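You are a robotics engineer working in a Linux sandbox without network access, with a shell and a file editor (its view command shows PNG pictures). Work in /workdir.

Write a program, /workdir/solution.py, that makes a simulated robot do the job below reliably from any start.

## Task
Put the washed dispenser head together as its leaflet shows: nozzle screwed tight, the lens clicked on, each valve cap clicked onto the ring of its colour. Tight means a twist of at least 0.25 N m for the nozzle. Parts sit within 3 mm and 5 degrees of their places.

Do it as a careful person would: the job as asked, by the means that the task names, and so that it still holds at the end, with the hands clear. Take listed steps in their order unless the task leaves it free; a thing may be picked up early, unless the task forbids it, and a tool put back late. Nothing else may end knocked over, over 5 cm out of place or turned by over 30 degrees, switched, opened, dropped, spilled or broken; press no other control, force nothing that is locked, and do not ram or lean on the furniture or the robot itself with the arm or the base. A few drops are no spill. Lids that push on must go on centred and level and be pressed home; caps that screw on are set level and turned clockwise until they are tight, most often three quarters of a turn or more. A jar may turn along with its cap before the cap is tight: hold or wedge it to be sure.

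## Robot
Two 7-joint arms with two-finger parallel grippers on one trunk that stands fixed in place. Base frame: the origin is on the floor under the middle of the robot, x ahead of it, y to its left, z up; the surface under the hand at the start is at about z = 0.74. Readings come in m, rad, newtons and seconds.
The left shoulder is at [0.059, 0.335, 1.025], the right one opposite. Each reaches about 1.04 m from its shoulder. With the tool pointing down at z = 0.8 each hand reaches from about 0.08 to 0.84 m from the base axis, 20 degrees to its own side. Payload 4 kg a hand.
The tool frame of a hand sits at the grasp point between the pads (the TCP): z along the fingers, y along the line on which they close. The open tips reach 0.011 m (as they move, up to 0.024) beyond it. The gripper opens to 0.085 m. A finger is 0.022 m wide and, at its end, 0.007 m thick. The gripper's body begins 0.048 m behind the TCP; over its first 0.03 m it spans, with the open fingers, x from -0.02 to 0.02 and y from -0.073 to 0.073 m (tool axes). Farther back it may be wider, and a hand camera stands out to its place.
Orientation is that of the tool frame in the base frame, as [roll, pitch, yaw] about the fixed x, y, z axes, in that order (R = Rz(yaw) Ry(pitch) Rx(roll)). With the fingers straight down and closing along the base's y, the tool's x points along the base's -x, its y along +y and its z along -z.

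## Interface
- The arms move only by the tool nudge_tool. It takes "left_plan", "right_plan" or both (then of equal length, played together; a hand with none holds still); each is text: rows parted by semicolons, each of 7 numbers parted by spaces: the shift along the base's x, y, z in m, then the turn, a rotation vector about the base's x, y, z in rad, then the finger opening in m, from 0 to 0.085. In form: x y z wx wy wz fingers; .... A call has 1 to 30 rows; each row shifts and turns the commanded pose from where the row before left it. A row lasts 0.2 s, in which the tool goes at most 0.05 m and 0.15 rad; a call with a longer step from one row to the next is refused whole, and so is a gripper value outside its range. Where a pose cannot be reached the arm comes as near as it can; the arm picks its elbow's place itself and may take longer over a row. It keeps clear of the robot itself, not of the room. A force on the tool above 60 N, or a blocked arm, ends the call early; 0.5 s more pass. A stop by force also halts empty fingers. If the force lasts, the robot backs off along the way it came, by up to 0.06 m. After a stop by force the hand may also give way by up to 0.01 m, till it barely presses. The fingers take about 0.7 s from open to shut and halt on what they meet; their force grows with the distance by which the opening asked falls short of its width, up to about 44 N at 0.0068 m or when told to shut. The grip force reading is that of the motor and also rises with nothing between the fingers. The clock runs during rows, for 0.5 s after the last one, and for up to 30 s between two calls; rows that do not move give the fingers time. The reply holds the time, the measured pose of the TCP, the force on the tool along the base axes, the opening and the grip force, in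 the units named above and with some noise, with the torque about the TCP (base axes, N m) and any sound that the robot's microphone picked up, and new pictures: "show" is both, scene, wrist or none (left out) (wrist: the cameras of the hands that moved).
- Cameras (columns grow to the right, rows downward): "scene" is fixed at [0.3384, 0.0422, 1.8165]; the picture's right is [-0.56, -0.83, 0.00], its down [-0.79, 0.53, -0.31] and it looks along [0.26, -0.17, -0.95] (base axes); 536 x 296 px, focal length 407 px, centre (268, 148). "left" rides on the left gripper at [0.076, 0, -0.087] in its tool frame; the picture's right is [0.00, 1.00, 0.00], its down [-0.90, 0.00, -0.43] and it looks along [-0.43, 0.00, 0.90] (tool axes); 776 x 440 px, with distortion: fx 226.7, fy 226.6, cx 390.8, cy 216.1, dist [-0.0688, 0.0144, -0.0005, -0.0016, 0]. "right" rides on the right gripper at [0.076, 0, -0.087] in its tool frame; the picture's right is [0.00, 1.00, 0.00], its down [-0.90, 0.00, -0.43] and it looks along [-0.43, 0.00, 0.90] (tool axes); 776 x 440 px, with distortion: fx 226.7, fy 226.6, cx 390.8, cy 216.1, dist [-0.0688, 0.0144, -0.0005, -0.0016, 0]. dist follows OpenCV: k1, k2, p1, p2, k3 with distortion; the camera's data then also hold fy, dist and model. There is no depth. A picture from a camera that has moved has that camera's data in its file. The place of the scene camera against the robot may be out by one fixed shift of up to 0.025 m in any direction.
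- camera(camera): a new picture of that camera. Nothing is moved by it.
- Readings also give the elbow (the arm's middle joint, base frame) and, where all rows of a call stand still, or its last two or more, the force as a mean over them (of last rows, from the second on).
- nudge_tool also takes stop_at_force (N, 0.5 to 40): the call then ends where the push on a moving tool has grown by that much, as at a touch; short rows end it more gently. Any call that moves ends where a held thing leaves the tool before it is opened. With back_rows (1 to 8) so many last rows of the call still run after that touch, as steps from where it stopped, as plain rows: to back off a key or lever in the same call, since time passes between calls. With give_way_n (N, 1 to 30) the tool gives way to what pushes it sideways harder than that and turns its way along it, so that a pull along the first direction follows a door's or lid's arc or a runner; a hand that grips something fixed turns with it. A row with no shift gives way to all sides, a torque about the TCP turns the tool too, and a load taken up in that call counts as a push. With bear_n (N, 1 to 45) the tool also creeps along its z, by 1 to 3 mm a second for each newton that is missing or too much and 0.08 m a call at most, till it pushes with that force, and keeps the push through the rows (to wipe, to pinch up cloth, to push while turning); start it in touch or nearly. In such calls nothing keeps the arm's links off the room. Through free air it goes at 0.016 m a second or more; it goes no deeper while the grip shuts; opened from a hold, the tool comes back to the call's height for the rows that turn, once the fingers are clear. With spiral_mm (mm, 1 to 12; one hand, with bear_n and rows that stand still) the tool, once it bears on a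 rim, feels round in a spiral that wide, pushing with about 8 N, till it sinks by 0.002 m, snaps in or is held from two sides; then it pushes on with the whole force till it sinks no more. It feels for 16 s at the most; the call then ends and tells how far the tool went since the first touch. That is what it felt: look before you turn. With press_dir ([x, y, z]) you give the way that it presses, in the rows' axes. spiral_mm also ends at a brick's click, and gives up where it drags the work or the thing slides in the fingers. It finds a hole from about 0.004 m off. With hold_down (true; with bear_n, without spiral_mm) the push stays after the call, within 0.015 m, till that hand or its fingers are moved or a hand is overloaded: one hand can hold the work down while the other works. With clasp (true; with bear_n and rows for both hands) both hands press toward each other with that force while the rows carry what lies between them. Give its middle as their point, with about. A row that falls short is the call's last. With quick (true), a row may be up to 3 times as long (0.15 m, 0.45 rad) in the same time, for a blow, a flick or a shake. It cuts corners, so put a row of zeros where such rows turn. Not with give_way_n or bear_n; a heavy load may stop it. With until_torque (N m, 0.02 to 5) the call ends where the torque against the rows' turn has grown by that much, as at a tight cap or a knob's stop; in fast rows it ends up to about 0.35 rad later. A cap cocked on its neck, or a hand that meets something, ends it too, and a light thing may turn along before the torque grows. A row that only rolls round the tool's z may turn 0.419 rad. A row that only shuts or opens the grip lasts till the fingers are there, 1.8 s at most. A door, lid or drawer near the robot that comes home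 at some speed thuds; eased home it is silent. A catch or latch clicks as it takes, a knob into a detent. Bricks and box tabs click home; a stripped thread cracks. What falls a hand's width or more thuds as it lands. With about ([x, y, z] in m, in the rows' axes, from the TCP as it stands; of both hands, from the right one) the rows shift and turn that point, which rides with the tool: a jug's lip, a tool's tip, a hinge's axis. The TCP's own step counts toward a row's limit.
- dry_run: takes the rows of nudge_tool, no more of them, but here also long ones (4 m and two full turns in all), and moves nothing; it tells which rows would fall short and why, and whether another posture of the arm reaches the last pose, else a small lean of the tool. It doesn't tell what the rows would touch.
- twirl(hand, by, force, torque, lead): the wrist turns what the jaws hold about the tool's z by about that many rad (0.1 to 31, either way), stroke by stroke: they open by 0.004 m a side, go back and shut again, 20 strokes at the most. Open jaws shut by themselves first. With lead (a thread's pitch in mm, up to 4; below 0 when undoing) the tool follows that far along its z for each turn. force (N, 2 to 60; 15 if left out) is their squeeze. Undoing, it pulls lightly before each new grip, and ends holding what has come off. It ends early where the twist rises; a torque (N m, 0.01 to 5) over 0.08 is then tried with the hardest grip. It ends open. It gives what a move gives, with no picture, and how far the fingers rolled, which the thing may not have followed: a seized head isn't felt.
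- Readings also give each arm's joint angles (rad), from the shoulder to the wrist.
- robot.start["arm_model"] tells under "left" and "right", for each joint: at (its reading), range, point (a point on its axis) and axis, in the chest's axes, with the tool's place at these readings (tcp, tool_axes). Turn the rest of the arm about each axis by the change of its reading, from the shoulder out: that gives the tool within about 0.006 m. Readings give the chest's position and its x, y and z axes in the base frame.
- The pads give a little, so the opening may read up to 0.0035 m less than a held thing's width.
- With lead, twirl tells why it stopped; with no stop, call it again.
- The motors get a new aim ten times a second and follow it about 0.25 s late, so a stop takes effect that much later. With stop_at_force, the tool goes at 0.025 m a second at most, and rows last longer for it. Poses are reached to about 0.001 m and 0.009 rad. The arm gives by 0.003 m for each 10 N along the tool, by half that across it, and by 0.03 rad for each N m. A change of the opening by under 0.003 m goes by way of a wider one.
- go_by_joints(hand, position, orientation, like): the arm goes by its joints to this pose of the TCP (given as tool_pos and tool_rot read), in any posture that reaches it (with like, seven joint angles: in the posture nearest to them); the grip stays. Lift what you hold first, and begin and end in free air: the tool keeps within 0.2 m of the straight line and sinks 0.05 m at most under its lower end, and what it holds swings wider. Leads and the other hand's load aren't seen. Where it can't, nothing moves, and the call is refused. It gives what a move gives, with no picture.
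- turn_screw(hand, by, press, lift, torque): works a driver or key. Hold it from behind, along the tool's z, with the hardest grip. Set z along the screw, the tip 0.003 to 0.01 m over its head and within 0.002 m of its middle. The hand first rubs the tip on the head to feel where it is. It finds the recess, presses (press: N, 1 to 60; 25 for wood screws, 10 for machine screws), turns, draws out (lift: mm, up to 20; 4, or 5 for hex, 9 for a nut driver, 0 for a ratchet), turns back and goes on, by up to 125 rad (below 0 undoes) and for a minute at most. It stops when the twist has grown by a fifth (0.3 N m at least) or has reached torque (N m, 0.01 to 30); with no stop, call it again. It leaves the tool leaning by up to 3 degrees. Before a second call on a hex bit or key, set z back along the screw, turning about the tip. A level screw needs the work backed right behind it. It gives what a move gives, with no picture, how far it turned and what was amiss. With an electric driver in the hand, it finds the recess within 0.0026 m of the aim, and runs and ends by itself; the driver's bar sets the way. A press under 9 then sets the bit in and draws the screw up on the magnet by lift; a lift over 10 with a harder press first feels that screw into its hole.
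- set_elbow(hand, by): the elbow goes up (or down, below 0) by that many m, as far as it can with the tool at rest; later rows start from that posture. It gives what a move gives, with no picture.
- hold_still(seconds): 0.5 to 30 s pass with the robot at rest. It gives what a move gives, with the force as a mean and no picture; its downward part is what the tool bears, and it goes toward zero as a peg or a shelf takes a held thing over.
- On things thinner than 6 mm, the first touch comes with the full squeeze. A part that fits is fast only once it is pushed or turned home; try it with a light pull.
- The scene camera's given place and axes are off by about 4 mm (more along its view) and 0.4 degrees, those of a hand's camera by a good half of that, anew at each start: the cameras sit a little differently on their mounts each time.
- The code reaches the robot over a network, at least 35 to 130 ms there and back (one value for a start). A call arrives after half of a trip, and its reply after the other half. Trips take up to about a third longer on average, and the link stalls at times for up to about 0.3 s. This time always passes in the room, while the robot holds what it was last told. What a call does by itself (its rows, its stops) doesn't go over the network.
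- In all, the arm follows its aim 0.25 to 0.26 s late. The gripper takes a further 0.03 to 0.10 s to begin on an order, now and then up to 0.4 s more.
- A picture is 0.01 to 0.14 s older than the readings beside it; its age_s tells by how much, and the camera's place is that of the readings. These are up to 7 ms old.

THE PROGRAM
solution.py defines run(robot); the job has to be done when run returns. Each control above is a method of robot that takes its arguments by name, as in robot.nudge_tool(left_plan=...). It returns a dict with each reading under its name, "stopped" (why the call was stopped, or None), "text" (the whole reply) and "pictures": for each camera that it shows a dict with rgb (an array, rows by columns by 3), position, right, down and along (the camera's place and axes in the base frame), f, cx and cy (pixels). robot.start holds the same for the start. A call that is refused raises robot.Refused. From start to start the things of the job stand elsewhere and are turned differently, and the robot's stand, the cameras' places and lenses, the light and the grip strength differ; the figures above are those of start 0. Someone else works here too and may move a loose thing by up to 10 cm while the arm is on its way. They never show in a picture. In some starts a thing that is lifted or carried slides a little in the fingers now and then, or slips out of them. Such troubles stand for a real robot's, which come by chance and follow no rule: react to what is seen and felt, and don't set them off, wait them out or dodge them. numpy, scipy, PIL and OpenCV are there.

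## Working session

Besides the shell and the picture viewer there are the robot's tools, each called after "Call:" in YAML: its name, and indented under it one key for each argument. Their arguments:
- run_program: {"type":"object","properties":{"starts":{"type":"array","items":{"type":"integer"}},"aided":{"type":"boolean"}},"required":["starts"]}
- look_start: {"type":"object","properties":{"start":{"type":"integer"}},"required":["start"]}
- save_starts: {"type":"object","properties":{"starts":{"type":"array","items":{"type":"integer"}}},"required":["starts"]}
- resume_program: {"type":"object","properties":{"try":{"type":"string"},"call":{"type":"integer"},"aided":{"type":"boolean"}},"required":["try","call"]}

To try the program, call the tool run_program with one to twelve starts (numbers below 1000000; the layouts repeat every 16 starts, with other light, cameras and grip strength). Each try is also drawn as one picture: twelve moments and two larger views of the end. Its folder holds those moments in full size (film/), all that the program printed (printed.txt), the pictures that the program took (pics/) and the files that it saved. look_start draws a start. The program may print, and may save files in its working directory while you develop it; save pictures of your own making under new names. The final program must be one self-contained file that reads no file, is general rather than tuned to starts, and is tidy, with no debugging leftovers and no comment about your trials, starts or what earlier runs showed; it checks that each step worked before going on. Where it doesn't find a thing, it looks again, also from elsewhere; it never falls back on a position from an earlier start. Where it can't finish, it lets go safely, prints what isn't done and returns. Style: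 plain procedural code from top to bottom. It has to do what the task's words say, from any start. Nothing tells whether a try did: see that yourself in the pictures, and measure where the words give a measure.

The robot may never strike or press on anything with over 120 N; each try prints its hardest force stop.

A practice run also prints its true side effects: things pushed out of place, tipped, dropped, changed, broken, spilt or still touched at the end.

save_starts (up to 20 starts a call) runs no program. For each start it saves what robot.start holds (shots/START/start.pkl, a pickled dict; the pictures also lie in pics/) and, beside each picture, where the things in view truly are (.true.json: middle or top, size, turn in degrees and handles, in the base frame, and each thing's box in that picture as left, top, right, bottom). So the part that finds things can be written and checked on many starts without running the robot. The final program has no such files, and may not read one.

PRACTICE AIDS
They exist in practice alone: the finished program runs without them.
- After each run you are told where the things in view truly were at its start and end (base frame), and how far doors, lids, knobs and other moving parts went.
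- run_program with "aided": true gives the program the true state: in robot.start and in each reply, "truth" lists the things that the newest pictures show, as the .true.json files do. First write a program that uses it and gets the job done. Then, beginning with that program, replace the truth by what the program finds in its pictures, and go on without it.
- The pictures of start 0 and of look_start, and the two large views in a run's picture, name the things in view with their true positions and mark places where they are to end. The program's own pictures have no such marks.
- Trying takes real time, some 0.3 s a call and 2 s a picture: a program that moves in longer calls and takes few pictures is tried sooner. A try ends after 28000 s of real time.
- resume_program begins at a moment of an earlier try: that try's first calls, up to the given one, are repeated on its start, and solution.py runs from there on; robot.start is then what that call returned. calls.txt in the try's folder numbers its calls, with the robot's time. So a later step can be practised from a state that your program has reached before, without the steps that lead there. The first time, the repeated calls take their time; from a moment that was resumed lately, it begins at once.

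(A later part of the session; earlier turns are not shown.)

```bash
cd /workdir; cat dev/motion.py; cat dev/vision.py
```

```text
import cv2
import numpy as np
from scipy import ndimage
from scipy.optimize import least_squares
from scipy.spatial.transform import Rotation

HANDS = ("left", "right")
SIDE = {"left": 1.0, "right": -1.0}
UP = np.array([0.0, 0.0, 1.0])
CAMERA_ON_TOOL = np.array([0.076, 0.0, -0.087])
WRIST_TO_TCP = 0.3095
REACH = 0.715
state = {}

def heading(angle):
    return np.stack([np.cos(angle), np.sin(angle), np.zeros_like(angle)], -1)

def attitude(yaw, lean=0.0):
    return Rotation.from_euler("yz", [-lean, yaw]).as_matrix() @ np.diag([-1.0, 1.0, -1.0])

def tip_reach(opening):
    return np.sqrt(0.0575 ** 2 - (0.037 - (0.0854 - opening) / 2) ** 2) - 0.0334

def reading(hand, name):
    return np.array(state["reply"][f"{hand}_{name}"], float)

def tool_pose(hand):
    return reading(hand, "tool_pos"), Rotation.from_euler("xyz", reading(hand, "tool_rot")).as_matrix()

def bearing(hand, point):
    offset = point - state["shoulder"][hand]
    return np.arctan2(offset[1], offset[0])

def unwind(angle, near):
    return near + (angle - near + np.pi) % (2 * np.pi) - np.pi

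def tool_angles(hand):
    position, axes = tool_pose(hand)
    rough = bearing(hand, position) + SIDE[hand] * (2.8 - reading(hand, "joint angles")[6])
    yaw = unwind(np.arctan2(-axes[0, 1], axes[1, 1]), rough)
    return yaw, np.arctan2(axes[:, 2] @ heading(yaw), -axes[2, 2])

def wrist_yaw(hand, position, yaw):
    middle = bearing(hand, position) + SIDE[hand] * 2.8
    yaw = unwind(yaw, middle)
    return yaw, abs(yaw - middle)

def reachable(hand, position, yaw, lean=0.0):
    wrist = position - WRIST_TO_TCP * attitude(yaw, lean)[:, 2]
    return 0.3 < np.linalg.norm(wrist - state["shoulder"][hand]) < REACH and wrist_yaw(hand, wrist, yaw)[1] < 2.55

def play(hand, steps, **options):
    rows = [" ".join(f"{v:.5f}" for v in (*step, state["opening"][hand])) for step in steps]
    while rows:
        last = len(rows) <= 30
        state["reply"] = state["robot"].nudge_tool(**{hand + "_plan": "; ".join(rows[:30])}, **{k: v for k, v in options.items() if last or k != "show"})
        rows = rows[30:]
        if state["reply"]["stopped"] or "out of reach" in state["reply"]["text"]:
            return False
    return True

def steps_through(hand, poses, stride=0.045):
    position, axes = tool_pose(hand)
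    angles = np.array(tool_angles(hand))
    steps = []
    for goal, *goal_angles in poses:
        shift, turn = goal - position, np.array(goal_angles) - angles
        count = int(max(1, np.ceil(np.linalg.norm(shift) / stride), np.ceil(np.linalg.norm(turn) / 0.125)))
        for i in range(1, count + 1):
            following = attitude(*(angles + turn * i / count))
            steps.append([*(shift / count), *Rotation.from_matrix(following @ axes.T).as_rotvec()])
            axes = following
        position, angles = goal, np.array(goal_angles)
    return steps

HEAD_HEIGHT = 0.055
RING_CIRCLE, RING_RADIUS, DISC_RADIUS, POST_CIRCLE = 0.054, 0.0204, 0.076, 0.061
RING_ANGLE = {"orange": -0.25 * np.pi, "blue": 0.25 * np.pi, "yellow": 0.75 * np.pi, "red": -0.75 * np.pi}
HUE = {"red": 183.0, "orange": 228.0, "yellow": 257.0, "green": 325.0, "blue": 40.0}


def mounting(picture, position, axes):
    """A hand camera's place and turn in the frame of its tool, as the robot gives them."""
    camera_axes = np.array([picture[key] for key in ("right", "down", "along")], float).T
    return np.r_[(picture["position"] - position) @ axes, Rotation.from_matrix(axes.T @ camera_axes).as_rotvec()]


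def eye(view):
    return view["position"] + view["axes"] @ state["mount"][view["hand"]][:3]


def project(view, points, mount=None):
    mount = state["mount"][view["hand"]] if mount is None else mount
    local = (points - (view["position"] + view["axes"] @ mount[:3])) @ (view["axes"] @ cv2.Rodrigues(mount[3:])[0])
    depth = np.maximum(local[..., 2], 0.01)
    x, y = np.clip(local[..., 0] / depth, -3, 3), np.clip(local[..., 1] / depth, -3, 3)
    k1, k2, p1, p2, k3 = view["dist"]
    r2 = x * x + y * y
    radial = 1 + r2 * (k1 + r2 * (k2 + r2 * k3))
    return np.stack([view["f"] * (x * radial + 2 * p1 * x * y + p2 * (r2 + 2 * x * x)) + view["cx"],
                     view["fy"] * (y * radial + p1 * (r2 + 2 * y * y) + 2 * p2 * x * y) + view["cy"]], -1)


def sample(image, pixels):
    flat = pixels.reshape(-1, pixels.shape[-2], 2).astype(np.float32)
    return cv2.remap(image, flat, None, cv2.INTER_LINEAR).reshape(pixels.shape[:-1] + image.shape[2:])


def finger_boxes(opening):
    """Corners of boxes round the pads and links of both fingers, in the tool frame."""
    half, tip = opening / 2, tip_reach(opening)
    boxes = []
    for side in (-1, 1):
        for width, inner, outer, low, high in ((0.0115, 0.0, 0.008, 0.0, 0.012), (0.0115, 0.0, 0.014, 0.012, 0.038),
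                                               (0.020, 0.002, 0.034, 0.038, 0.075)):
            boxes.append([[x, side * (half + y), tip - z] for x in (-width, width) for y in (inner, outer) for z in (low, high)])
    return np.array(boxes)


def edge_field(tone):
    """The direction of the edge at each pixel as a vector of twice its angle: near 1 long on an edge, short elsewhere."""
    dx, dy = cv2.Sobel(tone, cv2.CV_32F, 1, 0, scale=1 / 8), cv2.Sobel(tone, cv2.CV_32F, 0, 1, scale=1 / 8)
    xx, yy, xy = (cv2.transform(product, np.ones((1, 3))) for product in (dx * dx, dy * dy, dx * dy))
    norm = cv2.dilate(xx + yy, np.ones((3, 3), np.uint8)) + 0.02 ** 2
    return cv2.merge([(xx - yy) / norm, 2 * xy / norm])


def doubled(normals):
    x, y = normals[..., 0], normals[..., 1]
    return np.stack([x * x - y * y, 2 * x * y], -1)


def prepare(hand, picture, tool_position, tool_axes, opening):
    view = {key: picture[key] for key in ("f", "cx", "cy")}
    view.update(hand=hand, position=tool_position, axes=tool_axes, fy=picture.get("fy", picture["f"]), dist=picture.get("dist", np.zeros(5)))
    view["rgb"] = picture["rgb"].astype(np.float32)
    red, green, blue = cv2.split(np.log(cv2.GaussianBlur(view["rgb"], (0, 0), 0.7) + 10.0))
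    view["tone"] = np.dstack([(red + green + blue) / 3, green - red, blue - green])

    clear = np.zeros(red.shape, np.uint8)
    clear[2:int(view["cy"] + 0.55 * view["fy"]), 2:-2] = 1
    for box in finger_boxes(opening):
        corners = project(view, tool_position + box @ tool_axes.T)
        cv2.fillConvexPoly(clear, cv2.convexHull(np.round(corners).astype(np.int32)), 0)
    view["clear"] = cv2.erode(clear, np.ones((5, 5), np.uint8)).astype(np.float32)

    cool = view["tone"][(clear > 0) & (view["tone"][..., 1] > 0.03) & (view["tone"][..., 2] > -0.03)]
    view["table_tone"] = np.median(cool, axis=0) if len(cool) > 500 else np.median(view["tone"][clear > 0], axis=0)

    view["edges"] = edge_field(view["tone"]) * view["clear"][..., None]
    return view


def grid(low, high, step):
    xs, ys = np.arange(low[0], high[0], step), np.arange(low[1], high[1], step)
    return np.stack([*np.meshgrid(xs, ys, indexing="ij"), np.zeros((len(xs), len(ys)))], -1)


def view_weight(view, points):
    ray = eye(view) - points
    return (np.maximum(ray[..., 2], 0) ** 2 / (ray ** 2).sum(-1) ** 2).astype(np.float32)


def colour_match(chroma, colour):
    """How well (0 to 1) a chroma, taken against the table's, shows a paint colour."""
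    miss = (np.degrees(np.arctan2(chroma[..., 1], chroma[..., 0])) - HUE[colour] + 180) % 360 - 180
    strength = np.linalg.norm(chroma, axis=-1) / (0.25 if colour == "blue" else 0.6)
    return np.exp(-(miss / (35 if colour in ("blue", "green") else 20)) ** 2) * np.clip(2 * strength - 1, 0, 1)


def fused_map(views, points, measure):
    total, weight = 0.0, 0.3
    for view in views:
        pixels = project(view, points)
        share = view_weight(view, points) * sample(view["clear"], pixels)
        total, weight = total + measure(view, pixels) * share[..., None], weight + share
    return total / weight[..., None]


def ring_place(head, colour):
    return head[:3] + RING_CIRCLE * heading(head[3] + RING_ANGLE[colour])


def find_head(views):
    step = 0.002
    cells = grid((0.25, -0.5), (0.9, 0.5), step) + (state["table"] + HEAD_HEIGHT) * UP
    paint = fused_map(views, cells, lambda view, pixels: np.dstack(
        [colour_match((sample(view["tone"], pixels) - view["table_tone"])[..., 1:], colour) for colour in RING_ANGLE]))
    radius = np.hypot(*np.mgrid[-10:11, -10:11]) * step
    band = (radius > 0.012) & (radius < 0.020)
    rings = cv2.filter2D(paint.astype(np.float32), -1, band / band.sum())
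    best = (0.0, None)
    for turn in np.radians(np.arange(0, 360, 3)):
        fit = sum(np.roll(rings[..., k], -np.round(RING_CIRCLE * heading(turn + angle)[:2] / step).astype(int), (0, 1))
                  for k, angle in enumerate(RING_ANGLE.values())) / 4
        if fit.max() > best[0]:
            best = (fit.max(), np.r_[cells.reshape(-1, 3)[fit.argmax()], unwind(turn, 0)])
    state['head_score'] = best[0]
    return best[1] if best[0] > 0.25 else None


def across(view, points, tangents):
    """The pixels of points on an outline, and the outline's normals there."""
    pixels = project(view, points)
    along = project(view, points + 1e-4 * tangents) - pixels
    lengths = np.linalg.norm(along, axis=1) + 1e-9
    return pixels, along[:, ::-1] * [1, -1] / lengths[:, None], lengths


def edge_fit(view, points, tangents, shifts):
    """For each shift of an outline: the sum of its agreement with the picture's edges, and the count of its points in view."""
    _, normals, lengths = across(view, points, tangents)
    lengths /= lengths.max()
    pixels = project(view, points + shifts[:, None])
    return (sample(view["edges"], pixels) * doubled(normals)).sum(2) @ lengths, sample(view["clear"], pixels) @ lengths


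def snap(view, points, tangents, span):
    """Where the strongest edge lies within span pixels of each point of an outline, and how far to trust it."""
    pixels, normals, _ = across(view, points, tangents)
    offsets = np.arange(-span - 2, span + 2.01, 0.125)
    lines = pixels[:, None] + offsets[:, None] * normals[:, None]
    slope = np.linalg.norm(ndimage.gaussian_filter1d(sample(view["rgb"], lines), 5, axis=1, order=1), axis=2)[:, 16:-16]
    peak = slope.argmax(1)
    found = pixels + offsets[16 + peak, None] * normals
    agreement = (sample(view["edges"], found[None])[0] * doubled(normals)).sum(1)
    return found, normals, np.maximum(agreement, 0) * (peak > 0) * (peak < slope.shape[1] - 1)


def ring_rims(head, radius=RING_RADIUS):
    """Points and tangents of the rings' outer rims, save where they run close to the edge of the disc."""
    outward = heading(np.add.outer(head[3] + np.array(list(RING_ANGLE.values())), np.radians(np.linspace(35, 325, 40))))
    centres = np.array([ring_place(head, colour) for colour in RING_ANGLE])
    return (centres[:, None] + radius * outward).reshape(-1, 3), np.cross(UP, outward).reshape(-1, 3)


def calibrate(views, head):
    """Fits the head's pose and the error of each hand camera's mounting to the rims of the rings."""
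    def misses(guess, seen):
        mounts = dict(zip(HANDS, guess[5:].reshape(2, 6)))
        result = [(guess[5:] - given) / np.tile([0.002] * 3 + [0.005] * 3, 2), [(guess[2] - head[2]) / 0.00002]]
        for view, (found, normals, trust) in zip(views, seen):
            miss = ((project(view, ring_rims(guess[:4], guess[4])[0], mounts[view["hand"]]) - found) * normals).sum(1)
            result.append(trust * miss / (1 + (miss / 0.5) ** 2) ** 0.25 / 0.5)
        return np.concatenate(result)

    given = np.concatenate([state["mount"][hand] for hand in HANDS])
    guess = np.r_[head, RING_RADIUS, given]
    for reach in (0.007, 0.002, 0.0, 0.0):
        shifts = grid((-reach, -reach), (reach + 1e-6, reach + 1e-6), 0.0005).reshape(-1, 3)
        points, tangents = ring_rims(guess[:4], guess[4])
        seen = [snap(view, points + shifts[edge_fit(view, points, tangents, shifts)[0].argmax()], tangents, 1.5) for view in views]
        guess = least_squares(lambda x: misses(x, seen), guess, x_scale=0.001).x
        state["mount"] = dict(zip(HANDS, guess[5:].reshape(2, 6)))
    state['ring_r'] = guess[4]; state['seen']=seen
    return guess[:4], np.mean([trust.mean() for _, _, trust in seen])
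```

```bash
cd /workdir; cat dev/parts.py; cat dev/lib.py dev/rec.py dev/data.py
```

```text
# Each kind of part is a body of revolution. In mm: profile lists (radius, height) from its foot up, rims the circles that
# show as edges within its silhouette; rests are the tilts (degrees) in which it can stay on a level surface.
KINDS = {
    "gasket": dict(profile=[(25, 0), (26, 1), (26, 3.5), (24.5, 5)], rims=[(19, 3.2)], rests=[0], colours=["green"]),
    "diffuser": dict(profile=[(8, 0), (8, 12), (15, 12), (15, 24.4), (12.4, 27)], rims=[(15, 24.5), (8, 0)], rests=[0, 60, 90, 180], colours=["plain"]),
    "nozzle": dict(profile=[(25.5, 0), (25.5, 44.7), (16.5, 64)], rims=[(16.5, 64), (13.1, 64), (20, 0)], rests=[0, 90, 180], colours=["plain"]),
    "sleeve": dict(profile=[(10, 0), (10, 39.3), (9.3, 40)], rims=[(10, 39.6), (5.8, 39), (10, 0), (5.8, 0)], rests=[0, 90], colours=["plain"]),
    "piston": dict(profile=[(4.5, 0), (5.4, 1.5), (5.4, 36), (8.2, 36), (8.2, 47), (7.3, 48)], rims=[(7.4, 48), (7.4, 48)], rests=[0, 85, 180], colours=["plain"]),
    "cap": dict(profile=[(14, 0), (14, 30.2), (12.2, 32)], rims=[(14, 30), (14, 0), (10.5, 0)], rests=[0, 90, 180], colours=list(RING_ANGLE)),
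    "lens": dict(profile=[(8.4, 0), (8.1, 12), (7.5, 16), (5.7, 19.6), (3.2, 21.8), (0.5, 22.6)], rims=[], rests=[0, 90, 180], colours=["red"]),
}
GASKET_REST = 0.01
HUES = {"blue": (15, 100, 0.17), "red": (155, 203, 0.55), "orange": (203, 242, 0.55), "yellow": (242, 290, 0.55), "green": (290, 360, 0.35)}
PROFILE = {kind: np.array(shape["profile"]) / 1000 for kind, shape in KINDS.items()}
HEIGHT = {kind: profile[-1, 1] for kind, profile in PROFILE.items()}
RADIUS = {kind: profile[:, 0].max() for kind, profile in PROFILE.items()}


def resting(kind, middle, tilt=0.0, direction=0.0):
    """A part that rests with its middle above the given point of a level surface."""
    axis = np.cos(tilt) * UP + np.sin(tilt) * heading(direction)
    radii, heights = PROFILE[kind].T
    lift = -np.min((heights - HEIGHT[kind] / 2) * np.cos(tilt) - radii * np.sin(tilt))
    return dict(kind=kind, middle=middle + lift * UP, axis=axis, support=middle[2])


def outline(part, viewpoint, spacing=0.002):
    """Points and tangents of the edges that a part shows from a viewpoint."""
    kind, axis = part["kind"], part["axis"]
    profile, foot = PROFILE[kind], part["middle"] - axis * HEIGHT[kind] / 2
    rise = (viewpoint - foot) @ axis
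    toward = viewpoint - foot - rise * axis + 1e-7 * np.cross(axis, (1, 2, 3))
    distance = np.linalg.norm(toward)
    frame = np.array([toward / distance, np.cross(axis, toward) / distance, axis])

    points, tangents = [], []
    for radius, height in [*profile, *np.reshape(KINDS[kind]["rims"], (-1, 2)) / 1000]:
        outward = heading(np.arange(0, 2 * np.pi, spacing / radius))
        points.append(radius * outward + height * UP)
        tangents.append(np.cross(UP, outward))
    corners = sum(len(circle) for circle in points[:len(profile)])
    for (r0, h0), (r1, h1) in zip(profile, profile[1:]):
        cosine = (r0 + (r1 - r0) / (h1 - h0) * (rise - h0)) / distance if h1 > h0 else 1.0
        for outward in heading(np.array([-1, 1]) * np.arccos(cosine)) if abs(cosine) < 1 else ():
            side = (r1 - r0) * outward + (h1 - h0) * UP
            shares = np.arange(spacing / 2, h1 - h0, spacing)[:, None] / (h1 - h0)
            points.append(r0 * outward + h0 * UP + shares * side)
            tangents.append(np.tile(side / np.linalg.norm(side), (len(shares), 1)))
    points, tangents = np.concatenate(points), np.concatenate(tangents)

    rays = (distance, 0, rise) - points
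    depths = 0.0007 * 1.5 ** np.arange(12)
    probes = points + np.multiply.outer(np.r_[depths, -depths], rays / np.linalg.norm(rays, axis=1, keepdims=True))
    inside = np.hypot(probes[..., 0], probes[..., 1]) < np.interp(probes[..., 2], profile[:, 1], profile[:, 0], 0, 0) - 0.0001
    shown = ~inside[:12].any(0)
    shown[:corners] &= ~inside[12:, :corners].any(0)
    return foot + points[shown] @ frame, tangents[shown] @ frame


def best_views(views, point, count=4):
    weights = np.array([view_weight(view, point) * sample(view["clear"], project(view, point[None, None]))[0, 0] for view in views])
    chosen = [k for k in np.argsort(-weights)[:count] if weights[k] > 0.1 * weights.max()]
    return [(views[k], np.sqrt(weights[k]) / np.sqrt(weights[chosen]).sum()) for k in chosen]


def match(views, part, reach=0.003, step=0.001, ways=np.eye(3)):
    """The part, shifted to where its outline agrees best with the pictures, with that agreement (up to 1) as its score."""
    shifts = grid((-reach, -reach), (reach + 1e-6, reach + 1e-6), step).reshape(-1, 3) @ ways
    total, count = np.zeros(len(shifts)), np.full(len(shifts), 1e-9)
    for view, weight in best_views(views, part["middle"]):
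        agreement, length = edge_fit(view, *outline(part, eye(view)), shifts)
        total, count = total + weight * agreement, count + weight * length
    best = np.argmax(total / (count + 0.3 * count.max()))
    score = total[best] / count[best]
    return dict(part, middle=part["middle"] + shifts[best], score=score, size=count[best])


def scan(views, shapes, low, high, count):
    """Proposes, for each shape, the places between low and high where its outline from above shows in the pictures."""
    step, margin = 0.0015, 32
    cells = grid(low - margin * step, high + margin * step, step)
    levels = {}

    def edges_at(level):
        if level not in levels:
            field = fused_map(views, cells + level * 0.004 * UP, lambda view, pixels: edge_field(sample(view["tone"], pixels)))
            levels[level] = cv2.split(field)
        return levels[level]

    inner = cells[margin:-margin, margin:-margin]
    rows, columns = inner.shape[:2]
    proposals = []
    for group in shapes:
        scores = np.zeros((len(group), rows, columns), np.float32)
        for score, shape in zip(scores, group):
            points, tangents = outline(shape, shape["middle"] + 0.25 * UP, 0.003)
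            expected = doubled(tangents[:, :2] * (1, -1)).astype(np.float32) / np.float32((tangents[:, :2] ** 2).sum())
            for point, weights in zip(points, expected):
                row, column = margin + np.round(point[:2] / step).astype(int)
                for channel, weight in zip(edges_at(round(point[2] / 0.004)), weights):
                    score += weight * channel[row:row + rows, column:column + columns]
        best, which = scores.max(0), scores.argmax(0)
        peaks = np.argwhere((best == cv2.dilate(best, np.ones((9, 9), np.uint8))) & (best > 0.15))
        for row, column in sorted(peaks, key=lambda peak: -best[tuple(peak)])[:count]:
            shape = group[which[row, column]]
            proposals.append(dict(shape, middle=shape["middle"] + inner[row, column], s1=best[row, column]))
    return proposals


def colour_of(views, part):
    """The name of a part's colour, as the best lit pictures show it."""
    kind, axis = part["kind"], part["axis"]
    sideways = np.linalg.svd(axis[None])[2][1:]
    radius = 0.85 * np.interp(0.8 * HEIGHT[kind], *PROFILE[kind].T[::-1])
    points = part["middle"] + 0.3 * HEIGHT[kind] * axis + radius * heading(np.arange(16) * np.pi / 8)[:, :2] @ sideways
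    tones = []
    for view, _ in best_views(views, part["middle"]):
        pixels = project(view, points[None])
        tones.extend((sample(view["tone"], pixels) - view["table_tone"])[sample(view["clear"], pixels) > 0.9])
    tones = np.reshape(tones or np.zeros(3), (-1, 3))
    light, *chroma = np.median(tones[tones[:, 0] >= np.median(tones[:, 0])], axis=0)
    hue = np.degrees(np.arctan2(chroma[1], chroma[0])) % 360
    for colour, (low, high, strength) in HUES.items():
        if low <= hue < high and np.hypot(*chroma) > strength:
            return colour
    return "plain"


def footprint(part):
    """Upright cylinders (x, y, radius, top) that together hold a part."""
    kind, axis = part["kind"], part["axis"]
    if abs(axis[2]) > 0.9:
        return np.array([[*part["middle"][:2], RADIUS[kind], part["middle"][2] + HEIGHT[kind] / 2]])
    along = np.linspace(-1, 1, 5) * max(HEIGHT[kind] / 2 - RADIUS[kind] / 2, 0)
    return np.array([[*(part["middle"] + step * axis)[:2], RADIUS[kind], part["support"] + 2 * RADIUS[kind]] for step in along])


def gap_between(first, second):
    a, b = footprint(first)[:, None], footprint(second)
    return np.min(np.hypot(a[..., 0] - b[:, 0], a[..., 1] - b[:, 1]) - a[..., 2] - b[:, 2])


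def refine(views, part, supports):
    """The best fit near a proposed part, also trying it turned, end for end and on other surfaces."""
    kind, (x, y, rise) = part["kind"], part["axis"]
    tilt, direction = np.arccos(rise), np.arctan2(y, x)

    def trial(support, tilt, direction, reach=0.003, step=0.001):
        found = match(views, resting(kind, np.r_[part["middle"][:2], support], tilt, direction), reach, step)
        return dict(found, tilt=tilt, direction=direction)

    part = max((trial(support, tilt, direction) for support in supports), key=evidence)
    if abs(rise) < 0.9 and part["score"] > 0.2:
        for turns in ((-0.09, 0.09, np.pi), (-0.04, 0.04), (-0.02, 0.02)):
            part = max([part] + [trial(part["support"], tilt, part["direction"] + turn, 0.002) for turn in turns], key=evidence)
    return match(views, part, 0.0008, 0.0002)


def evidence(part):
    return (part["score"] - 0.2) * np.sqrt(part["size"])


def find_parts(views, low, high, count, support):
    """All the parts that the pictures show between two corners, on a surface at the height of support."""
    groups = []
    for kind, shape in KINDS.items():
        for tilt in np.radians(shape["rests"]):
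            directions = np.radians(np.arange(0, 180 if kind in ("sleeve", "cap") else 360, 12)) if np.sin(tilt) > 0.1 else [0.0]
            groups.append([resting(kind, support * UP, tilt, direction) for direction in directions])
    groups.append([resting("gasket", (support + GASKET_REST) * UP)])
    candidates = []
    for proposal in scan(views, groups, low, high, count):
        colour = colour_of(views, proposal)
        if colour in KINDS[proposal["kind"]]["colours"]:
            candidates.append(dict(refine(views, proposal, [proposal["support"]]), colour=colour))
    parts = []
    for part in sorted(candidates, key=evidence, reverse=True):
        if part["score"] > 0.22 and all(gap_between(part, other) > -0.004 for other in parts):
            parts.append(part)
    state['cand']=candidates
    return parts


def circle_about(axis, count):
    return heading(np.arange(count) * 2 * np.pi / count)[:, :2] @ np.linalg.svd(axis[None])[2][1:]


def hollowness(views, cap, end):
    """Above 0 where the top (end 1) or the foot (end -1) of a cap looks open, below 0 where it looks closed."""
    outward = end * cap["axis"]
    centre = cap["middle"] + outward * HEIGHT["cap"] / 2
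    result = []
    for view, weight in best_views(views, centre):
        ray = eye(view) - centre
        facing = ray @ outward / np.linalg.norm(ray)
        if facing > 0.3:
            inner, outer = sample(view["tone"], project(view, centre + np.multiply.outer((0.009, 0.0114), circle_about(outward, 24))))
            result.append((np.median((outer - inner)[:, 0]), facing))
    return result
import sys, time
for _f in ['motion.py','vision.py','parts.py','plan.py']:
    try: _s=open('/workdir/dev/'+_f).read()
    except FileNotFoundError: continue
    exec(compile(_s,_f,'exec'))
from data import *
np.set_printoptions(precision=2,suppress=True,linewidth=170)
NOM=np.r_[0.0757,0,-0.087,Rotation.from_matrix(np.array([[0,1,0],[-np.cos(.4451),0,-np.sin(.4451)],[-np.sin(.4451),0,np.cos(.4451)]]).T).as_rotvec()]
def reset(): state.update(table=0.74,mount={h:NOM.copy() for h in HANDS},shoulder={h:np.array([0.059,SIDE[h]*0.335,1.025]) for h in HANDS})
def mk(p):
    h=p['cam']; r=p['read']
    v=prepare(h,p,np.array(r[h+'_tool_pos']),Rotation.from_euler('xyz',r[h+'_tool_rot']).as_matrix(),r[h+'_finger_gap']); v['p']=p; return v
def cal(run):
    reset(); state['head'],state['mount']=pickle.load(open(f'/workdir/runs/{run}/cal.pkl','rb'))
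reset()
def kind_of(n):
    return n.split()[-1]
def truth_near(truth,part):
    t=min(truth,key=lambda t:np.linalg.norm((t['centre']-part['middle'])[:2])); return t,np.linalg.norm((t['centre']-part['middle'])[:2])
def draw(v,part,half=40,scale=4,g=0.6):
    uv=project(v,part['middle'][None])[0]; im=gamma(crop(v['p']['rgb'],uv,half,scale),g)
    for q in (project(v,outline(part,eye(v))[0])-uv+half)*scale: cv2.circle(im,(int(round(q[0]*16)),int(round(q[1]*16))),14,(0,255,0),-1,cv2.LINE_AA,4)
    return im

import pickle as _pickle, time as _time
_REC = []
class _Recorder:
    def __init__(self, robot):
        self.__dict__['r'] = robot
        self.keep('start', robot.start)
    def keep(self, name, r):
        for cam, p in (r.get('pictures') or {}).items():
            q = dict(p); q['png'] = cv2.imencode('.png', q.pop('rgb'), [cv2.IMWRITE_PNG_COMPRESSION, 1])[1]
            src = r if 't' in r else state.get('reply', {})
            q.update(cam=cam, tag=state.get('tag'), truth=r.get('truth'), read={k: v for k, v in src.items() if k not in ('pictures', 'truth', 'text', 'arm_model')})
            with open('pics.rec', 'ab') as f: _pickle.dump(q, f)
    def __getattr__(self, name):
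        a = getattr(self.r, name)
        if name in ('start', 'Refused'): return a
        def f(**kw):
            r = a(**kw); self.keep(name, r)
            if r.get('truth'): state['truth'] = r['truth']
            return r
        return f
import pickle, cv2, numpy as np, glob
def load(run, want=None):
    out=[]
    with open(f'/workdir/runs/{run}/pics.rec','rb') as f:
        while True:
            try: q=pickle.load(f)
            except EOFError: break
            q['i']=len(out); q['run']=run
            if want is None or want(q): q['rgb']=cv2.imdecode(q.pop('png'),cv2.IMREAD_COLOR)
            out.append(q)
    return [q for q in out if 'rgb' in q]
def sheet(ims, path='/workdir/v/a.png', width=1600, labels=None):
    W=max(i.shape[1] for i in ims); H=max(i.shape[0] for i in ims); nc=min(len(ims),max(1,width//W))
    out=np.zeros((H*((len(ims)+nc-1)//nc),W*nc,3),np.uint8)
    for k,i in enumerate(ims):
        if i.ndim==2: i=np.dstack([i]*3)
        out[H*(k//nc):H*(k//nc)+i.shape[0],W*(k%nc):W*(k%nc)+i.shape[1]]=i
        if labels: cv2.putText(out,str(labels[k]),(W*(k%nc)+2,H*(k//nc)+11),0,0.38,(255,255,0),1,cv2.LINE_AA)
    cv2.imwrite(path,out[:,:,::-1])
def crop(im,uv,half,scale):
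    M=np.array([[scale,0,(half-uv[0])*scale],[0,scale,(half-uv[1])*scale]],float)
    return cv2.warpAffine(im,M,(int(2*half*scale),)*2,flags=cv2.INTER_CUBIC)
def gamma(im,g=0.6): return (255*(im/255.)**g).astype(np.uint8)
```

```bash
cd /workdir; cat solution.py | tail -250; cat dev/t11.py dev/t13.py
```

```text
import cv2
import numpy as np
from scipy import ndimage
from scipy.optimize import least_squares
from scipy.spatial.transform import Rotation

HANDS = ("left", "right")
SIDE = {"left": 1.0, "right": -1.0}
UP = np.array([0.0, 0.0, 1.0])
CAMERA_ON_TOOL = np.array([0.076, 0.0, -0.087])
WRIST_TO_TCP = 0.3095
REACH = 0.715
state = {}

def heading(angle):
    return np.array([np.cos(angle), np.sin(angle), 0.0])

def attitude(yaw, lean=0.0):
    return Rotation.from_euler("yz", [-lean, yaw]).as_matrix() @ np.diag([-1.0, 1.0, -1.0])

def tip_reach(opening):
    return np.sqrt(0.0575 ** 2 - (0.037 - (0.0854 - opening) / 2) ** 2) - 0.0334

def reading(hand, name):
    return np.array(state["reply"][f"{hand}_{name}"], float)

def tool_pose(hand):
    return reading(hand, "tool_pos"), Rotation.from_euler("xyz", reading(hand, "tool_rot")).as_matrix()

def bearing(hand, point):
    offset = point - state["shoulder"][hand]
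    return np.arctan2(offset[1], offset[0])

def unwind(angle, near):
    return near + (angle - near + np.pi) % (2 * np.pi) - np.pi

def tool_angles(hand):
    position, axes = tool_pose(hand)
    rough = bearing(hand, position) + SIDE[hand] * (2.8 - reading(hand, "joint angles")[6])
    yaw = unwind(np.arctan2(-axes[0, 1], axes[1, 1]), rough)
    return yaw, np.arctan2(axes[:, 2] @ heading(yaw), -axes[2, 2])

def wrist_yaw(hand, position, yaw):
    middle = bearing(hand, position) + SIDE[hand] * 2.8
    yaw = unwind(yaw, middle)
    return yaw, abs(yaw - middle)

def reachable(hand, position, yaw, lean=0.0):
    wrist = position - WRIST_TO_TCP * attitude(yaw, lean)[:, 2]
    return 0.3 < np.linalg.norm(wrist - state["shoulder"][hand]) < REACH and wrist_yaw(hand, wrist, yaw)[1] < 2.55

def play(hand, steps, **options):
    rows = [" ".join(f"{v:.5f}" for v in (*step, state["opening"][hand])) for step in steps]
    while rows:
        last = len(rows) <= 30
        state["reply"] = state["robot"].nudge_tool(**{hand + "_plan": "; ".join(rows[:30])}, **{k: v for k, v in options.items() if last or k != "show"})
        rows = rows[30:]
        if state["reply"]["stopped"] or "out of reach" in state["reply"]["text"]:
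            return False
    return True

def steps_through(hand, poses, stride=0.045):
    position, axes = tool_pose(hand)
    angles = np.array(tool_angles(hand))
    steps = []
    for goal, *goal_angles in poses:
        shift, turn = goal - position, np.array(goal_angles) - angles
        count = int(max(1, np.ceil(np.linalg.norm(shift) / stride), np.ceil(np.linalg.norm(turn) / 0.125)))
        for i in range(1, count + 1):
            following = attitude(*(angles + turn * i / count))
            steps.append([*(shift / count), *Rotation.from_matrix(following @ axes.T).as_rotvec()])
            axes = following
        position, angles = goal, np.array(goal_angles)
    return steps

import pickle as _pickle, time as _time
_REC = []
class _Recorder:
    def __init__(self, robot):
        self.__dict__['r'] = robot
        self.keep('start', robot.start)
    def keep(self, name, r):
        for cam, p in (r.get('pictures') or {}).items():
            q = dict(p); q['png'] = cv2.imencode('.png', q.pop('rgb'), [cv2.IMWRITE_PNG_COMPRESSION, 1])[1]
            src = r if 't' in r else state.get('reply', {})
            q.update(cam=cam, tag=state.get('tag'), truth=r.get('truth'), read={k: v for k, v in src.items() if k not in ('pictures', 'truth', 'text', 'arm_model')})
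            with open('pics.rec', 'ab') as f: _pickle.dump(q, f)
    def __getattr__(self, name):
        a = getattr(self.r, name)
        if name in ('start', 'Refused'): return a
        def f(**kw):
            r = a(**kw); self.keep(name, r)
            if r.get('truth'): state['truth'] = r['truth']
            return r
        return f
GR={'valve sleeve':(0.02,0.017),'valve piston':(0.017,0.023),'nozzle gasket':(0.052,-0.008),'diffuser':(0.03,0.004),'nozzle':(0.052,0.014),'pilot lens':(0.018,0.002)}
def go(h,poses,tag=None,still=0):
    state['tag']=tag
    ok=play(h,steps_through(h,poses)+[[0]*6]*(still+(tag is not None)),**({'show':'wrist'} if tag else {}))
    if not ok: print('!!',tag,[l[:150] for l in state['reply']['text'].split('\n') if 'reach' in l or 'stopped' in l])
    return ok
def fingers(h,g):
    state['opening'][h]=g; play(h,[[0]*6])
def park(h):
    p=tool_pose(h)[0]; y,l=tool_angles(h); q=np.array([0.30,SIDE[h]*0.52,1.02])
    go(h,[(np.array([p[0],p[1],max(p[2],0.93)]),y,l),(q,wrist_yaw(h,q,SIDE[h]*1.6)[0],0)])
def run(robot):
    rng=np.random.default_rng(int(robot.start['left_tool_pos'][0]*1e4))
    state.update(robot=_Recorder(robot),reply=robot.start,opening={'left':0.085,'right':0.085},shoulder={h:np.array([0.059,SIDE[h]*0.335,1.025]) for h in HANDS})
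    things=robot.start['truth']
    for h in HANDS: park(h)
    p=robot.start['pictures']
    for h in HANDS:
        s=SIDE[h]
        for x,y,yaw in [(0.40,0.42,0.6),(0.64,0.40,0.6),(0.64,0.12,0.0),(0.40,0.12,0.0)]:
            yaw*=s; go(h,[(np.array([x,s*y,1.05])-attitude(yaw)@CAMERA_ON_TOOL,yaw,0)],'survey')
        C=np.array([0.57,0.0,0.795])
        for yaw,lean,back in [(0.0,0.3,0.10),(1.3,0,0.03),(2.6,0.0,0.03),(3.9,0,0.03)]:
            yaw*=s; go(h,[(C-back*heading(yaw)+0.19*UP-attitude(yaw,lean)@CAMERA_ON_TOOL,yaw,lean)],'head')
        done=0
        for t in things:
            c=np.array(t['centre'])
            if (c[1]>0.0)!=(h=='left'): continue
            n=t['name']; w,zt=GR.get(n,(0.028,0.006))
            ys=[wrist_yaw(h,c,y)[0] for y in rng.uniform(0,6.28,40)]
            ys=[y for y in ys if reachable(h,np.r_[c[:2],0.87]+0.076*heading(y),y) and reachable(h,np.r_[c[:2],0.87],y) and c[0]+0.076*np.cos(y)<0.76]
            if not ys: continue
            y0=tool_angles(h)[0]; yaw=min(ys[:5],key=lambda y:abs(y-y0))
            state['opening'][h]=0.085
            go(h,[(np.r_[c[:2],0.87]+0.076*heading(yaw),yaw,0)],'A '+n)
            state['opening'][h]=w+0.016
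            go(h,[(np.r_[c[:2],0.85],yaw,0)],'B '+n)
            t=min([u for u in state['truth'] if u['name']==n],key=lambda u:np.linalg.norm(u['centre']-c)); c=np.array(t['centre'])
            others=[np.linalg.norm((u['centre']-c)[:2]) for u in things]; 
            if t['tilt']>5 or sorted(others)[1]<0.055 or np.linalg.norm((c-C)[:2])<0.17 or (abs(c[0]-0.59)<0.07 and c[1]>0.08) or n=='nozzle gasket': continue
            z=t['foot_top_z'][0]+zt+tip_reach(w)
            go(h,[(np.r_[c[:2],z+0.03],yaw,0)]); go(h,[(np.r_[c[:2],z],yaw,0)],'C '+n)
            fingers(h,0)
            def rel():
                u=min([u for u in state['truth'] if u['name']==n],key=lambda u:np.linalg.norm(u['centre']-tool_pose(h)[0])); p,R=tool_pose(h)
                return np.r_[(R.T@(u['centre']-p)*1000),u['tilt']]
            r0=rel()
            go(h,[(np.r_[c[:2],z+0.09],yaw,0)],'H '+n); r1=rel()
            q=np.array([0.42,s*0.15,z+0.09]); go(h,[(q,yaw,0)]); go(h,[(np.r_[c[:2],z+0.09],yaw,0)],'H2 '+n); r2=rel()
            print(n,'t=%.0f'%state['reply']['t'],(r1-r0).round(),(r2-r0).round(),'gap %.1f'%(1000*reading(h,'finger_gap')))
            if reading(h,'finger_gap')>0.005:
                if rng.random()<0.5:
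                    go(h,[(np.r_[c[:2],z+0.02],yaw,0)]); play(h,[[0,0,-0.0025,0,0,0]]*9,stop_at_force=2)
                else: go(h,[(np.r_[c[:2],z+0.06],yaw,0.5)])
            fingers(h,w+0.016); p=tool_pose(h)[0]; go(h,[(np.r_[p[:2],0.88],yaw,0)])
        state['opening'][h]=0.085
        park(h)
    for h in HANDS:
        s=SIDE[h]
        for x,y,yaw in [(0.40,0.42,0.6),(0.64,0.40,0.6),(0.64,0.12,0.0),(0.40,0.12,0.0)]:
            yaw*=s; go(h,[(np.array([x,s*y,1.05])-attitude(yaw)@CAMERA_ON_TOOL,yaw,0)],'survey2')
        for t in list(state['truth']):
            c=np.array(t['centre']); n=t['name']
            if (c[1]>0.0)!=(h=='left') or t['tilt']<5 or c[2]<0.7: continue
            ys=[wrist_yaw(h,c,y)[0] for y in rng.uniform(0,6.28,40)]
            ys=[y for y in ys if reachable(h,np.r_[c[:2],0.87]+0.076*heading(y),y) and reachable(h,np.r_[c[:2],0.87],y) and c[0]+0.076*np.cos(y)<0.76]
            if not ys: continue
            y0=tool_angles(h)[0]; yaw=min(ys[:5],key=lambda y:abs(y-y0))
            go(h,[(np.r_[c[:2],0.87]+0.076*heading(yaw),yaw,0)],'A2 '+n)
            go(h,[(np.r_[c[:2],0.85],yaw,0)],'B2 '+n)
        park(h)
from lib import *
def bare(view):
    light,a,b=cv2.split(cv2.GaussianBlur(view['tone'],(0,0),0.8)-view['table_tone'])
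    return (((a+b>-0.13)&(b>-0.09)&(a<0.1)&(light>-0.75)&(light<0.6))*view['clear']).astype(np.float32)
ims=[]
for run in ['009_start0','009_start11']:
    cal(run); t0=time.time()
    V=[mk(p) for p in load(run,lambda q:q['tag']=='survey')]
    cells=grid((0.1,-0.75),(1.0,0.75),0.003); Hm=np.full(cells.shape[:2],0.25)
    B=[bare(v) for v in V]
    for h in np.r_[0,0.006,0.012,0.02,0.03,0.045,0.06,0.08,0.11]:
        todo=Hm>h; P=(cells[todo]+(0.74+h)*UP); n=len(P); P=np.resize(P,(n//1000+1,1000,3))
        free=np.max([sample(b,project(v,P)) for v,b in zip(V,B)],0).ravel()[:n]>0.5
        Hm[todo]=np.where(free,h,0.25)
    print(time.time()-t0)
    im=cv2.applyColorMap((np.sqrt(Hm/0.25)*255).astype(np.uint8),cv2.COLORMAP_TURBO)[::-1,::-1,::-1]
    ims.append(cv2.resize(im,None,fx=2.8,fy=2.8,interpolation=cv2.INTER_NEAREST))
sheet(ims)
from lib import *
def desc(p,truth):
    t,d=truth_near(truth,p); tl=round(np.degrees(np.arccos(p['axis'][2])))
    ok=d<0.004 and kind_of(t['name'])==p['kind'] and abs(t['tilt']-tl)<15 and (p['kind']!='cap' or p['colour'] in t['name'])
    return ('' if ok else 'X')+'%s%s %.2f/%.1f'%(p['kind'][:3],tl or '',p['score'],evidence(p))+('' if ok else '[%s %s]'%(t['name'][-6:],t['tilt']) if d<0.02 else '(%.2f,%.2f)'%tuple(p['middle'][:2])),ok,t
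if __name__=='__main__':
  for run in sys.argv[1:]:
    cal(run)
    V=[mk(p) for p in load(run,lambda q:q['tag']=='survey2')]; t1=time.time()
    truth=list({str(t):t for v in V for t in v['p']['truth']}.values())
    P=find_parts(V,np.array([0.25,-0.62]),np.array([0.9,0.62]),10,0.74); print(run,time.time()-t1)
    D=[desc(p,truth) for p in P]; print('  ',*[d[0]+';' for d in D][:32])
    print('   missed',[(t['name'],t['centre'],t['tilt']) for t in truth if kind_of(t['name']) in KINDS and not any(d[1] and d[2] is t for d in D)])
```

View /workdir/start0/pics/000_scene.png

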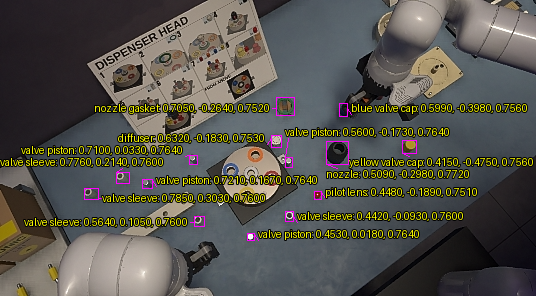

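```bash
cd /workdir; cat dev/t4.py dev/t8.py dev/t9.py dev/t14.py dev/t18.py dev/base.py; ls shots/0 shots/0/pics; python -c "
import json,glob
for f in glob.glob('shots/0/pics/*scene*.true.json'): print(open(f).read()[:1500])"
```

```text
from lib import *
for run in ['009_start0','009_start1','009_start2','009_start11']:
    reset(); t0=time.time()
    V=[mk(p) for p in load(run,lambda q:q['tag']=='survey')]; t1=time.time()
    head0=find_head(V); print(run,head0*1000,state['head_score'])
    H=[mk(p) for p in load(run,lambda q:q['tag']=='head')]; t1=time.time()
    S=[v for v in V if sample(v['clear'],project(v,ring_rims(head0)[0])[None]).mean()>0.3 and np.linalg.norm((v['position']-head0[:3])[:2])<0.3]
    for name,views in [('H+S',H+S)]:
        reset(); t1=time.time()
        head,res=calibrate(views,head0); print('   ',name,len(views),head*1000,'%.2f %.2f'%(res,state['ring_r']*1000),(state['mount']['left']-NOM)*1000,(state['mount']['right']-NOM)*1000,'%.1f'%(time.time()-t1))
    pickle.dump((head,state['mount']),open(f'/workdir/runs/{run}/cal.pkl','wb'))
    P=ring_rims(head,state['ring_r'])[0]
    out=[]
    for v,(f,n,t) in zip(views,state['seen']):
        m=((project(v,P)-f)*n).sum(1); g=t>0.3
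        sh=np.linalg.lstsq(n[g],m[g],rcond=None)[0]
        out.append('%.2f(%.2f %.2f)'%(np.median(np.abs(m[g])),*sh))
    print('    ',*out)
from lib import *
import collections
E=collections.defaultdict(list)
for run in ['009_start0','009_start1','009_start2','009_start11']:
    cal(run); ps=load(run,lambda q:q['tag'] and q['tag'][:2] in('A ','B ','C '))
    for k,p in enumerate(ps):
        if p['tag'][0]!='A': continue
        kind=kind_of(p['tag']); G=[q for j,q in enumerate(ps[k:k+3]) if q['tag'][0]=='ABC'[j]]
        V=[mk(q) for q in G]
        ts=[min([t for t in q['truth'] if kind_of(t['name'])==kind],key=lambda t:np.linalg.norm((t['centre']-eye(V[0]))[:2])) for q in G]
        if any(t['centre']!=ts[0]['centre'] for t in ts) or ts[0]['tilt']>1: continue
        part=resting(kind,np.r_[ts[0]['centre'][:2],0.74+0.01*(kind=='gasket')]); R=V[0]['axes']
        m=[(match([v],match([v],part),0.001,0.0001)['middle']-part['middle'])@R*1000 for v in V]
        q=[(polish([v],match([v],part),np.eye(3)[:2])['middle']-part['middle'])@R*1000 for v in V]
        a=(polish(V,match(V,part),np.eye(3))['middle']-part['middle'])@R*1000
        n=np.full(3,np.nan)
        E[kind].append(np.r_[m[0][:2],(m[1]-m[0])[:2],(m[2]-m[0])[:2] if len(m)>2 else n[:2],q[0][:2],(q[1]-q[0])[:2],(q[2]-q[0])[:2] if len(m)>2 else n[:2],a])
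print('         match: A-truth  B-A  C-A | polish: A-truth B-A C-A | all xyz')
for k,e in E.items(): print('%9s'%k,len(e),'\n  ',np.nanmean(e,0),'\n  ',np.nanstd(e,0))
from lib import *
ims=[];lab=[]
for run in ['009_start0','009_start1','009_start2','009_start11']:
    cal(run); ps=load(run,lambda q:q['tag'] and q['tag'].split()[0] in('A','B','C','H','H2'))
    for k,p in enumerate(ps):
        if p['tag'][0]!='C': continue
        kind=kind_of(p['tag']); G=ps[k-2:k+3]
        V=[mk(q) for q in G]
        if G[3]['read'][p['cam']+'_finger_gap']<0.005: continue
        t=min([t for t in p['truth'] if kind_of(t['name'])==kind],key=lambda t:np.linalg.norm((t['centre']-V[2]['position'])[:2]))
        part=resting(kind,np.r_[t['centre'][:2],0.74]); part=match(V[:3],match(V[:3],part),0.001,0.0001)
        rel=(part['middle']-V[2]['position'])@V[2]['axes']; rel[1]=0
        out=[]
        for v in V[3:]:
            e=dict(part,middle=v['position']+v['axes']@rel); s0=match([v],e,0.0004,0.0002,v['axes'].T[[0,1,2]])['score']
            ways=v['axes'].T[[0,2,1]]
            m=match([v],match([v],e,0.012,0.0006,ways),0.001,0.0002,ways)
            out+=['%.2f %.2f'%(s0,m['score']),str(((m['middle']-e['middle'])@v['axes'])[[0,2]]*1000)]
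        print(run[4:],kind,'%.2f'%part['score'],*out)
        ims.append(draw(v,e,60,1.66,0.45)); lab.append(run[9:]+kind)
sheet(ims,labels=lab)
from lib import *
ims=[];lab=[]
for run in ['009_start0','009_start1','009_start2','009_start11']:
    cal(run)
    V=[mk(p) for p in load(run,lambda q:q['tag']=='survey2')]
    ps=load(run,lambda q:q['tag'] and q['tag'][:3] in ('A2 ','B2 '))
    for k in range(0,len(ps),2):
        W=[mk(p) for p in ps[k:k+2]]; kind=kind_of(ps[k]['tag'])
        if kind not in KINDS: continue
        t=min([t for t in ps[k]['truth'] if kind_of(t['name'])==kind],key=lambda t:np.linalg.norm((t['centre']-eye(W[0]))[:2]))
        c=np.r_[t['centre'][:2],0.74]
        b=max((match(W,resting(kind,c,np.radians(t['tilt']),d),0.002) for d in np.radians(np.arange(0,360,6))),key=evidence)
        b=refine(W,b,[0.74]); s=match(V,b,0.001,0.0005)
        P=find_parts(W,c[:2]-0.03,c[:2]+0.03,2,0.74)
        print(run,kind,t['tilt'],t['yaw'],'close %.2f survey %.2f'%(b['score'],s['score']),[(p['kind'],round(p['score'],2),round(evidence(p),1),round(p['axis']@b['axis'],2)) for p in P])
        if kind=='piston' or len(ims)<8:
            v=best_views(V,b['middle'])[0][0]
            ims+=[gamma(crop(W[0]['p']['rgb'],project(W[0],b['middle'][None])[0],50,2)),draw(W[0],b,50,2),draw(W[1],b,50,2),gamma(crop(v['p']['rgb'],project(v,b['middle'][None])[0],33.4,3))]
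sheet(ims)
from lib import *
cases=pickle.load(open('/tmp/cases.pkl','rb'))
f=lambda r:' '.join('%.2f(%.1f)'%x for x in r)
for run,kind,tilt,b,w,close,far in cases:
    if kind!='cap': continue
    cal(run); W,V=[mk(p) for p in close],[mk(p) for p in far]
    print(run,tilt,'close top',f(hollowness(W,b,1)),'foot',f(hollowness(W,b,-1)),'| far top',f(hollowness(V,b,1)),'foot',f(hollowness(V,b,-1)))
for run in ['009_start0','009_start1','009_start2','009_start11']:
    cal(run); ps=load(run,lambda q:q['tag'] and (q['tag']=='survey' or q['tag'][:2] in('A ','B ') and 'cap' in q['tag']))
    S=[mk(p) for p in ps if p['tag']=='survey']
    for k,p in enumerate(ps):
        if p['tag'][0]!='A': continue
        V=[mk(q) for q in ps[k:k+2]]
        t=[t for t in p['truth'] if t['name']==p['tag'][2:]][0]
        b=match(V,resting('cap',np.r_[t['centre'][:2],0.74]),0.001,0.0002)
        print(t['name'],f(hollowness(V,b,1)),'|',f(hollowness(S,b,1)))
import numpy as np, cv2, pickle, time
from scipy.spatial.transform import Rotation as Rot
DOWN = np.diag([-1.0, 1.0, -1.0])
CAM_P = np.array([0.076, 0, -0.087])
S = {}
def note(r):
    S['last'] = r
    return r
def pose(h):
    r = S['last']
    return np.array(r[h+'_tool_pos'], float), Rot.from_euler('xyz', r[h+'_tool_rot']).as_matrix()
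def rot(yaw=0, pitch=0):
    return Rot.from_euler('z', yaw).as_matrix() @ Rot.from_euler('y', -pitch).as_matrix() @ DOWN
def rows(rs):
    return '; '.join(' '.join('%.5f' % v for v in r) for r in rs)
def move(h, p, yaw=None, lean=0, g=None, still=0, **kw):
    p0, R0 = pose(h)
    y0,l0=S['yl'][h]
    if yaw is None: yaw=y0
    if g is None: g = S['g'][h]
    S['g'][h] = g; S['yl'][h]=(yaw,lean)
    d = np.array(p) - p0
    n = int(max(1, np.ceil(np.linalg.norm(d)/0.045), np.ceil(np.hypot(yaw-y0,lean-l0)/0.135)))
    Rs=[R0]+[rot(y0+(yaw-y0)*(i+1)/n,l0+(lean-l0)*(i+1)/n) for i in range(n)]
    rs = [list(d/n) + list(Rot.from_matrix(Rs[i+1]@Rs[i].T).as_rotvec()) + [g] for i in range(n)] + [[0]*6+[g]]*still
    while rs:
        r = note(S['robot'].nudge_tool(**{h+'_plan': rows(rs[:30])}, **kw))
        rs = rs[30:]
        if r['stopped']: print('STOP', r['stopped']); break
    if 'out of reach' in r['text']: print(extra(r))
    return r
def snap(h, name):
    r = S['robot'].camera(camera=h)
    p = r['pictures'][h]
    S['pics'][name] = dict(p, truth=r.get('truth'), tool=pose(h) if h!='scene' else None)
    return p
def begin(robot):
    S.update(robot=robot, last=robot.start, g={'left':0.085,'right':0.085}, pics={}, yl={'left':(0,0),'right':(0,0)})
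def end():
    pickle.dump(S['pics'], open('pics.pkl','wb'))
def cam_at(h, c, yaw, lean=0, **kw):
    return move(h, np.array(c) - rot(yaw,lean) @ CAM_P, yaw, lean, **kw)
def tip(g):
    return 0.0106 + np.sqrt(0.0575**2 - (0.037 - (0.0854-g)/2)**2) - 0.044
def grip(h, g, n=1):
    S['g'][h] = g
    return note(S['robot'].nudge_tool(**{h+'_plan': rows([[0]*6+[g]]*n)}))
def truth(name, near):
    T = [t for t in S['robot'].camera(camera='scene')['truth'] if t['name']==name]
    return min(T, key=lambda t: np.linalg.norm(np.array(t['centre'][:2])-near[:2]))
def exact(h, p, yaw, tol=0.0003, **kw):
    for i in range(4):
        r = move(h, p, yaw, **kw)
        if np.linalg.norm((pose(h)[0]-p)[:2]) < tol and abs(pose(h)[0][2]-p[2])<0.001: break
    return r
def extra(r):
    keep = [l for l in r['text'].split('\n') if not l.startswith(('left_','right_','chest','t:')) and 'joints allow' not in l]
    return ' | '.join(keep).replace('the force on the tool changed by as much as was asked; the commanded pose now lies on the row\'s line, as far along as the tool got','touch')
def sh(h, tag='', ref=(0,0,0)):
    r = S['last']
    print('%s p=%s F=%s Tz=%.2f g=%.1f %s' % (tag, ((np.array(r[h+'_tool_pos'])-ref)*1000).round(1), r[h+'_contact_force'], r[h+'_wrist_torque'][2], r[h+'_finger_gap']*1000, extra(r)))
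def call(h, rs, **kw):
    return note(S['robot'].nudge_tool(**{h+'_plan': rows([list(r)+[S['g'][h]] for r in rs])}, **kw))
def tr(name, C):
    T=[t for t in S['robot'].camera(camera='scene')['truth'] if t['name']==name]
    for t in T:
        if np.linalg.norm(np.array(t['centre'][:2])-C[:2])<0.08: print('   true',name,((np.array(t['centre'])-C)*1000).round(1),t['foot_top_z'],t['tilt'],t['yaw'])
shots/0:
pics
start.pkl

shots/0/pics:
000_left.json
000_left.png
000_left.true.json
000_right.json
000_right.png
000_right.true.json
000_scene.json
000_scene.png
000_scene.true.json
{"time_s": 0.0, "things": [{"name": "valve sleeve", "centre": [0.776, 0.214, 0.76], "size": [0.02, 0.02, 0.04], "yaw": 22.0, "tilt": 0, "foot_top_z": [0.74, 0.78], "box": [116, 172, 129, 183]}, {"name": "valve piston", "centre": [0.453, 0.018, 0.764], "size": [0.017, 0.017, 0.048], "yaw": 163.0, "tilt": 0, "foot_top_z": [0.74, 0.788], "box": [247, 233, 254, 240]}, {"name": "valve sleeve", "centre": [0.442, -0.093, 0.76], "size": [0.02, 0.02, 0.04], "yaw": 19.0, "tilt": 0, "foot_top_z": [0.74, 0.78], "box": [285, 211, 293, 221]}, {"name": "valve piston", "centre": [0.721, 0.167, 0.764], "size": [0.017, 0.017, 0.048], "yaw": 95.0, "tilt": 0, "foot_top_z": [0.74, 0.788], "box": [142, 179, 152, 188]}, {"name": "valve sleeve", "centre": [0.785, 0.303, 0.76], "size": [0.02, 0.02, 0.04], "yaw": 180.0, "tilt": 0, "foot_top_z": [0.74, 0.78], "box": [84, 188, 98, 199]}, {"name": "valve piston", "centre": [0.71, 0.033, 0.764], "size": [0.017, 0.017, 0.048], "yaw": 120.0, "tilt": 0, "foot_top_z": [0.74, 0.788], "box": [189, 155, 197, 164]}, {"name": "valve sleeve", "centre": [0.564, 0.105, 0.76], "size": [0.02, 0.02, 0.04], "yaw": -26.0, "tilt": 0, "foot_top_z": [0.74, 0.78], "box": [194, 216, 204, 226]}, {"name":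 "valve piston", "centre": [0.56, -0.173, 0.764], "size": [0.017, 0.017, 0.048], "yaw": 115.0, "tilt": 0, "foot_top_z": [0.74, 0.788], "box": [285, 157, 292, 167]}, {"name": "nozzle gasket", "centre": [0.705, -0.264, 0.752], "size": [0.052, 0.052, 0.005], "yaw": 59.0, "tilt": 0,
```

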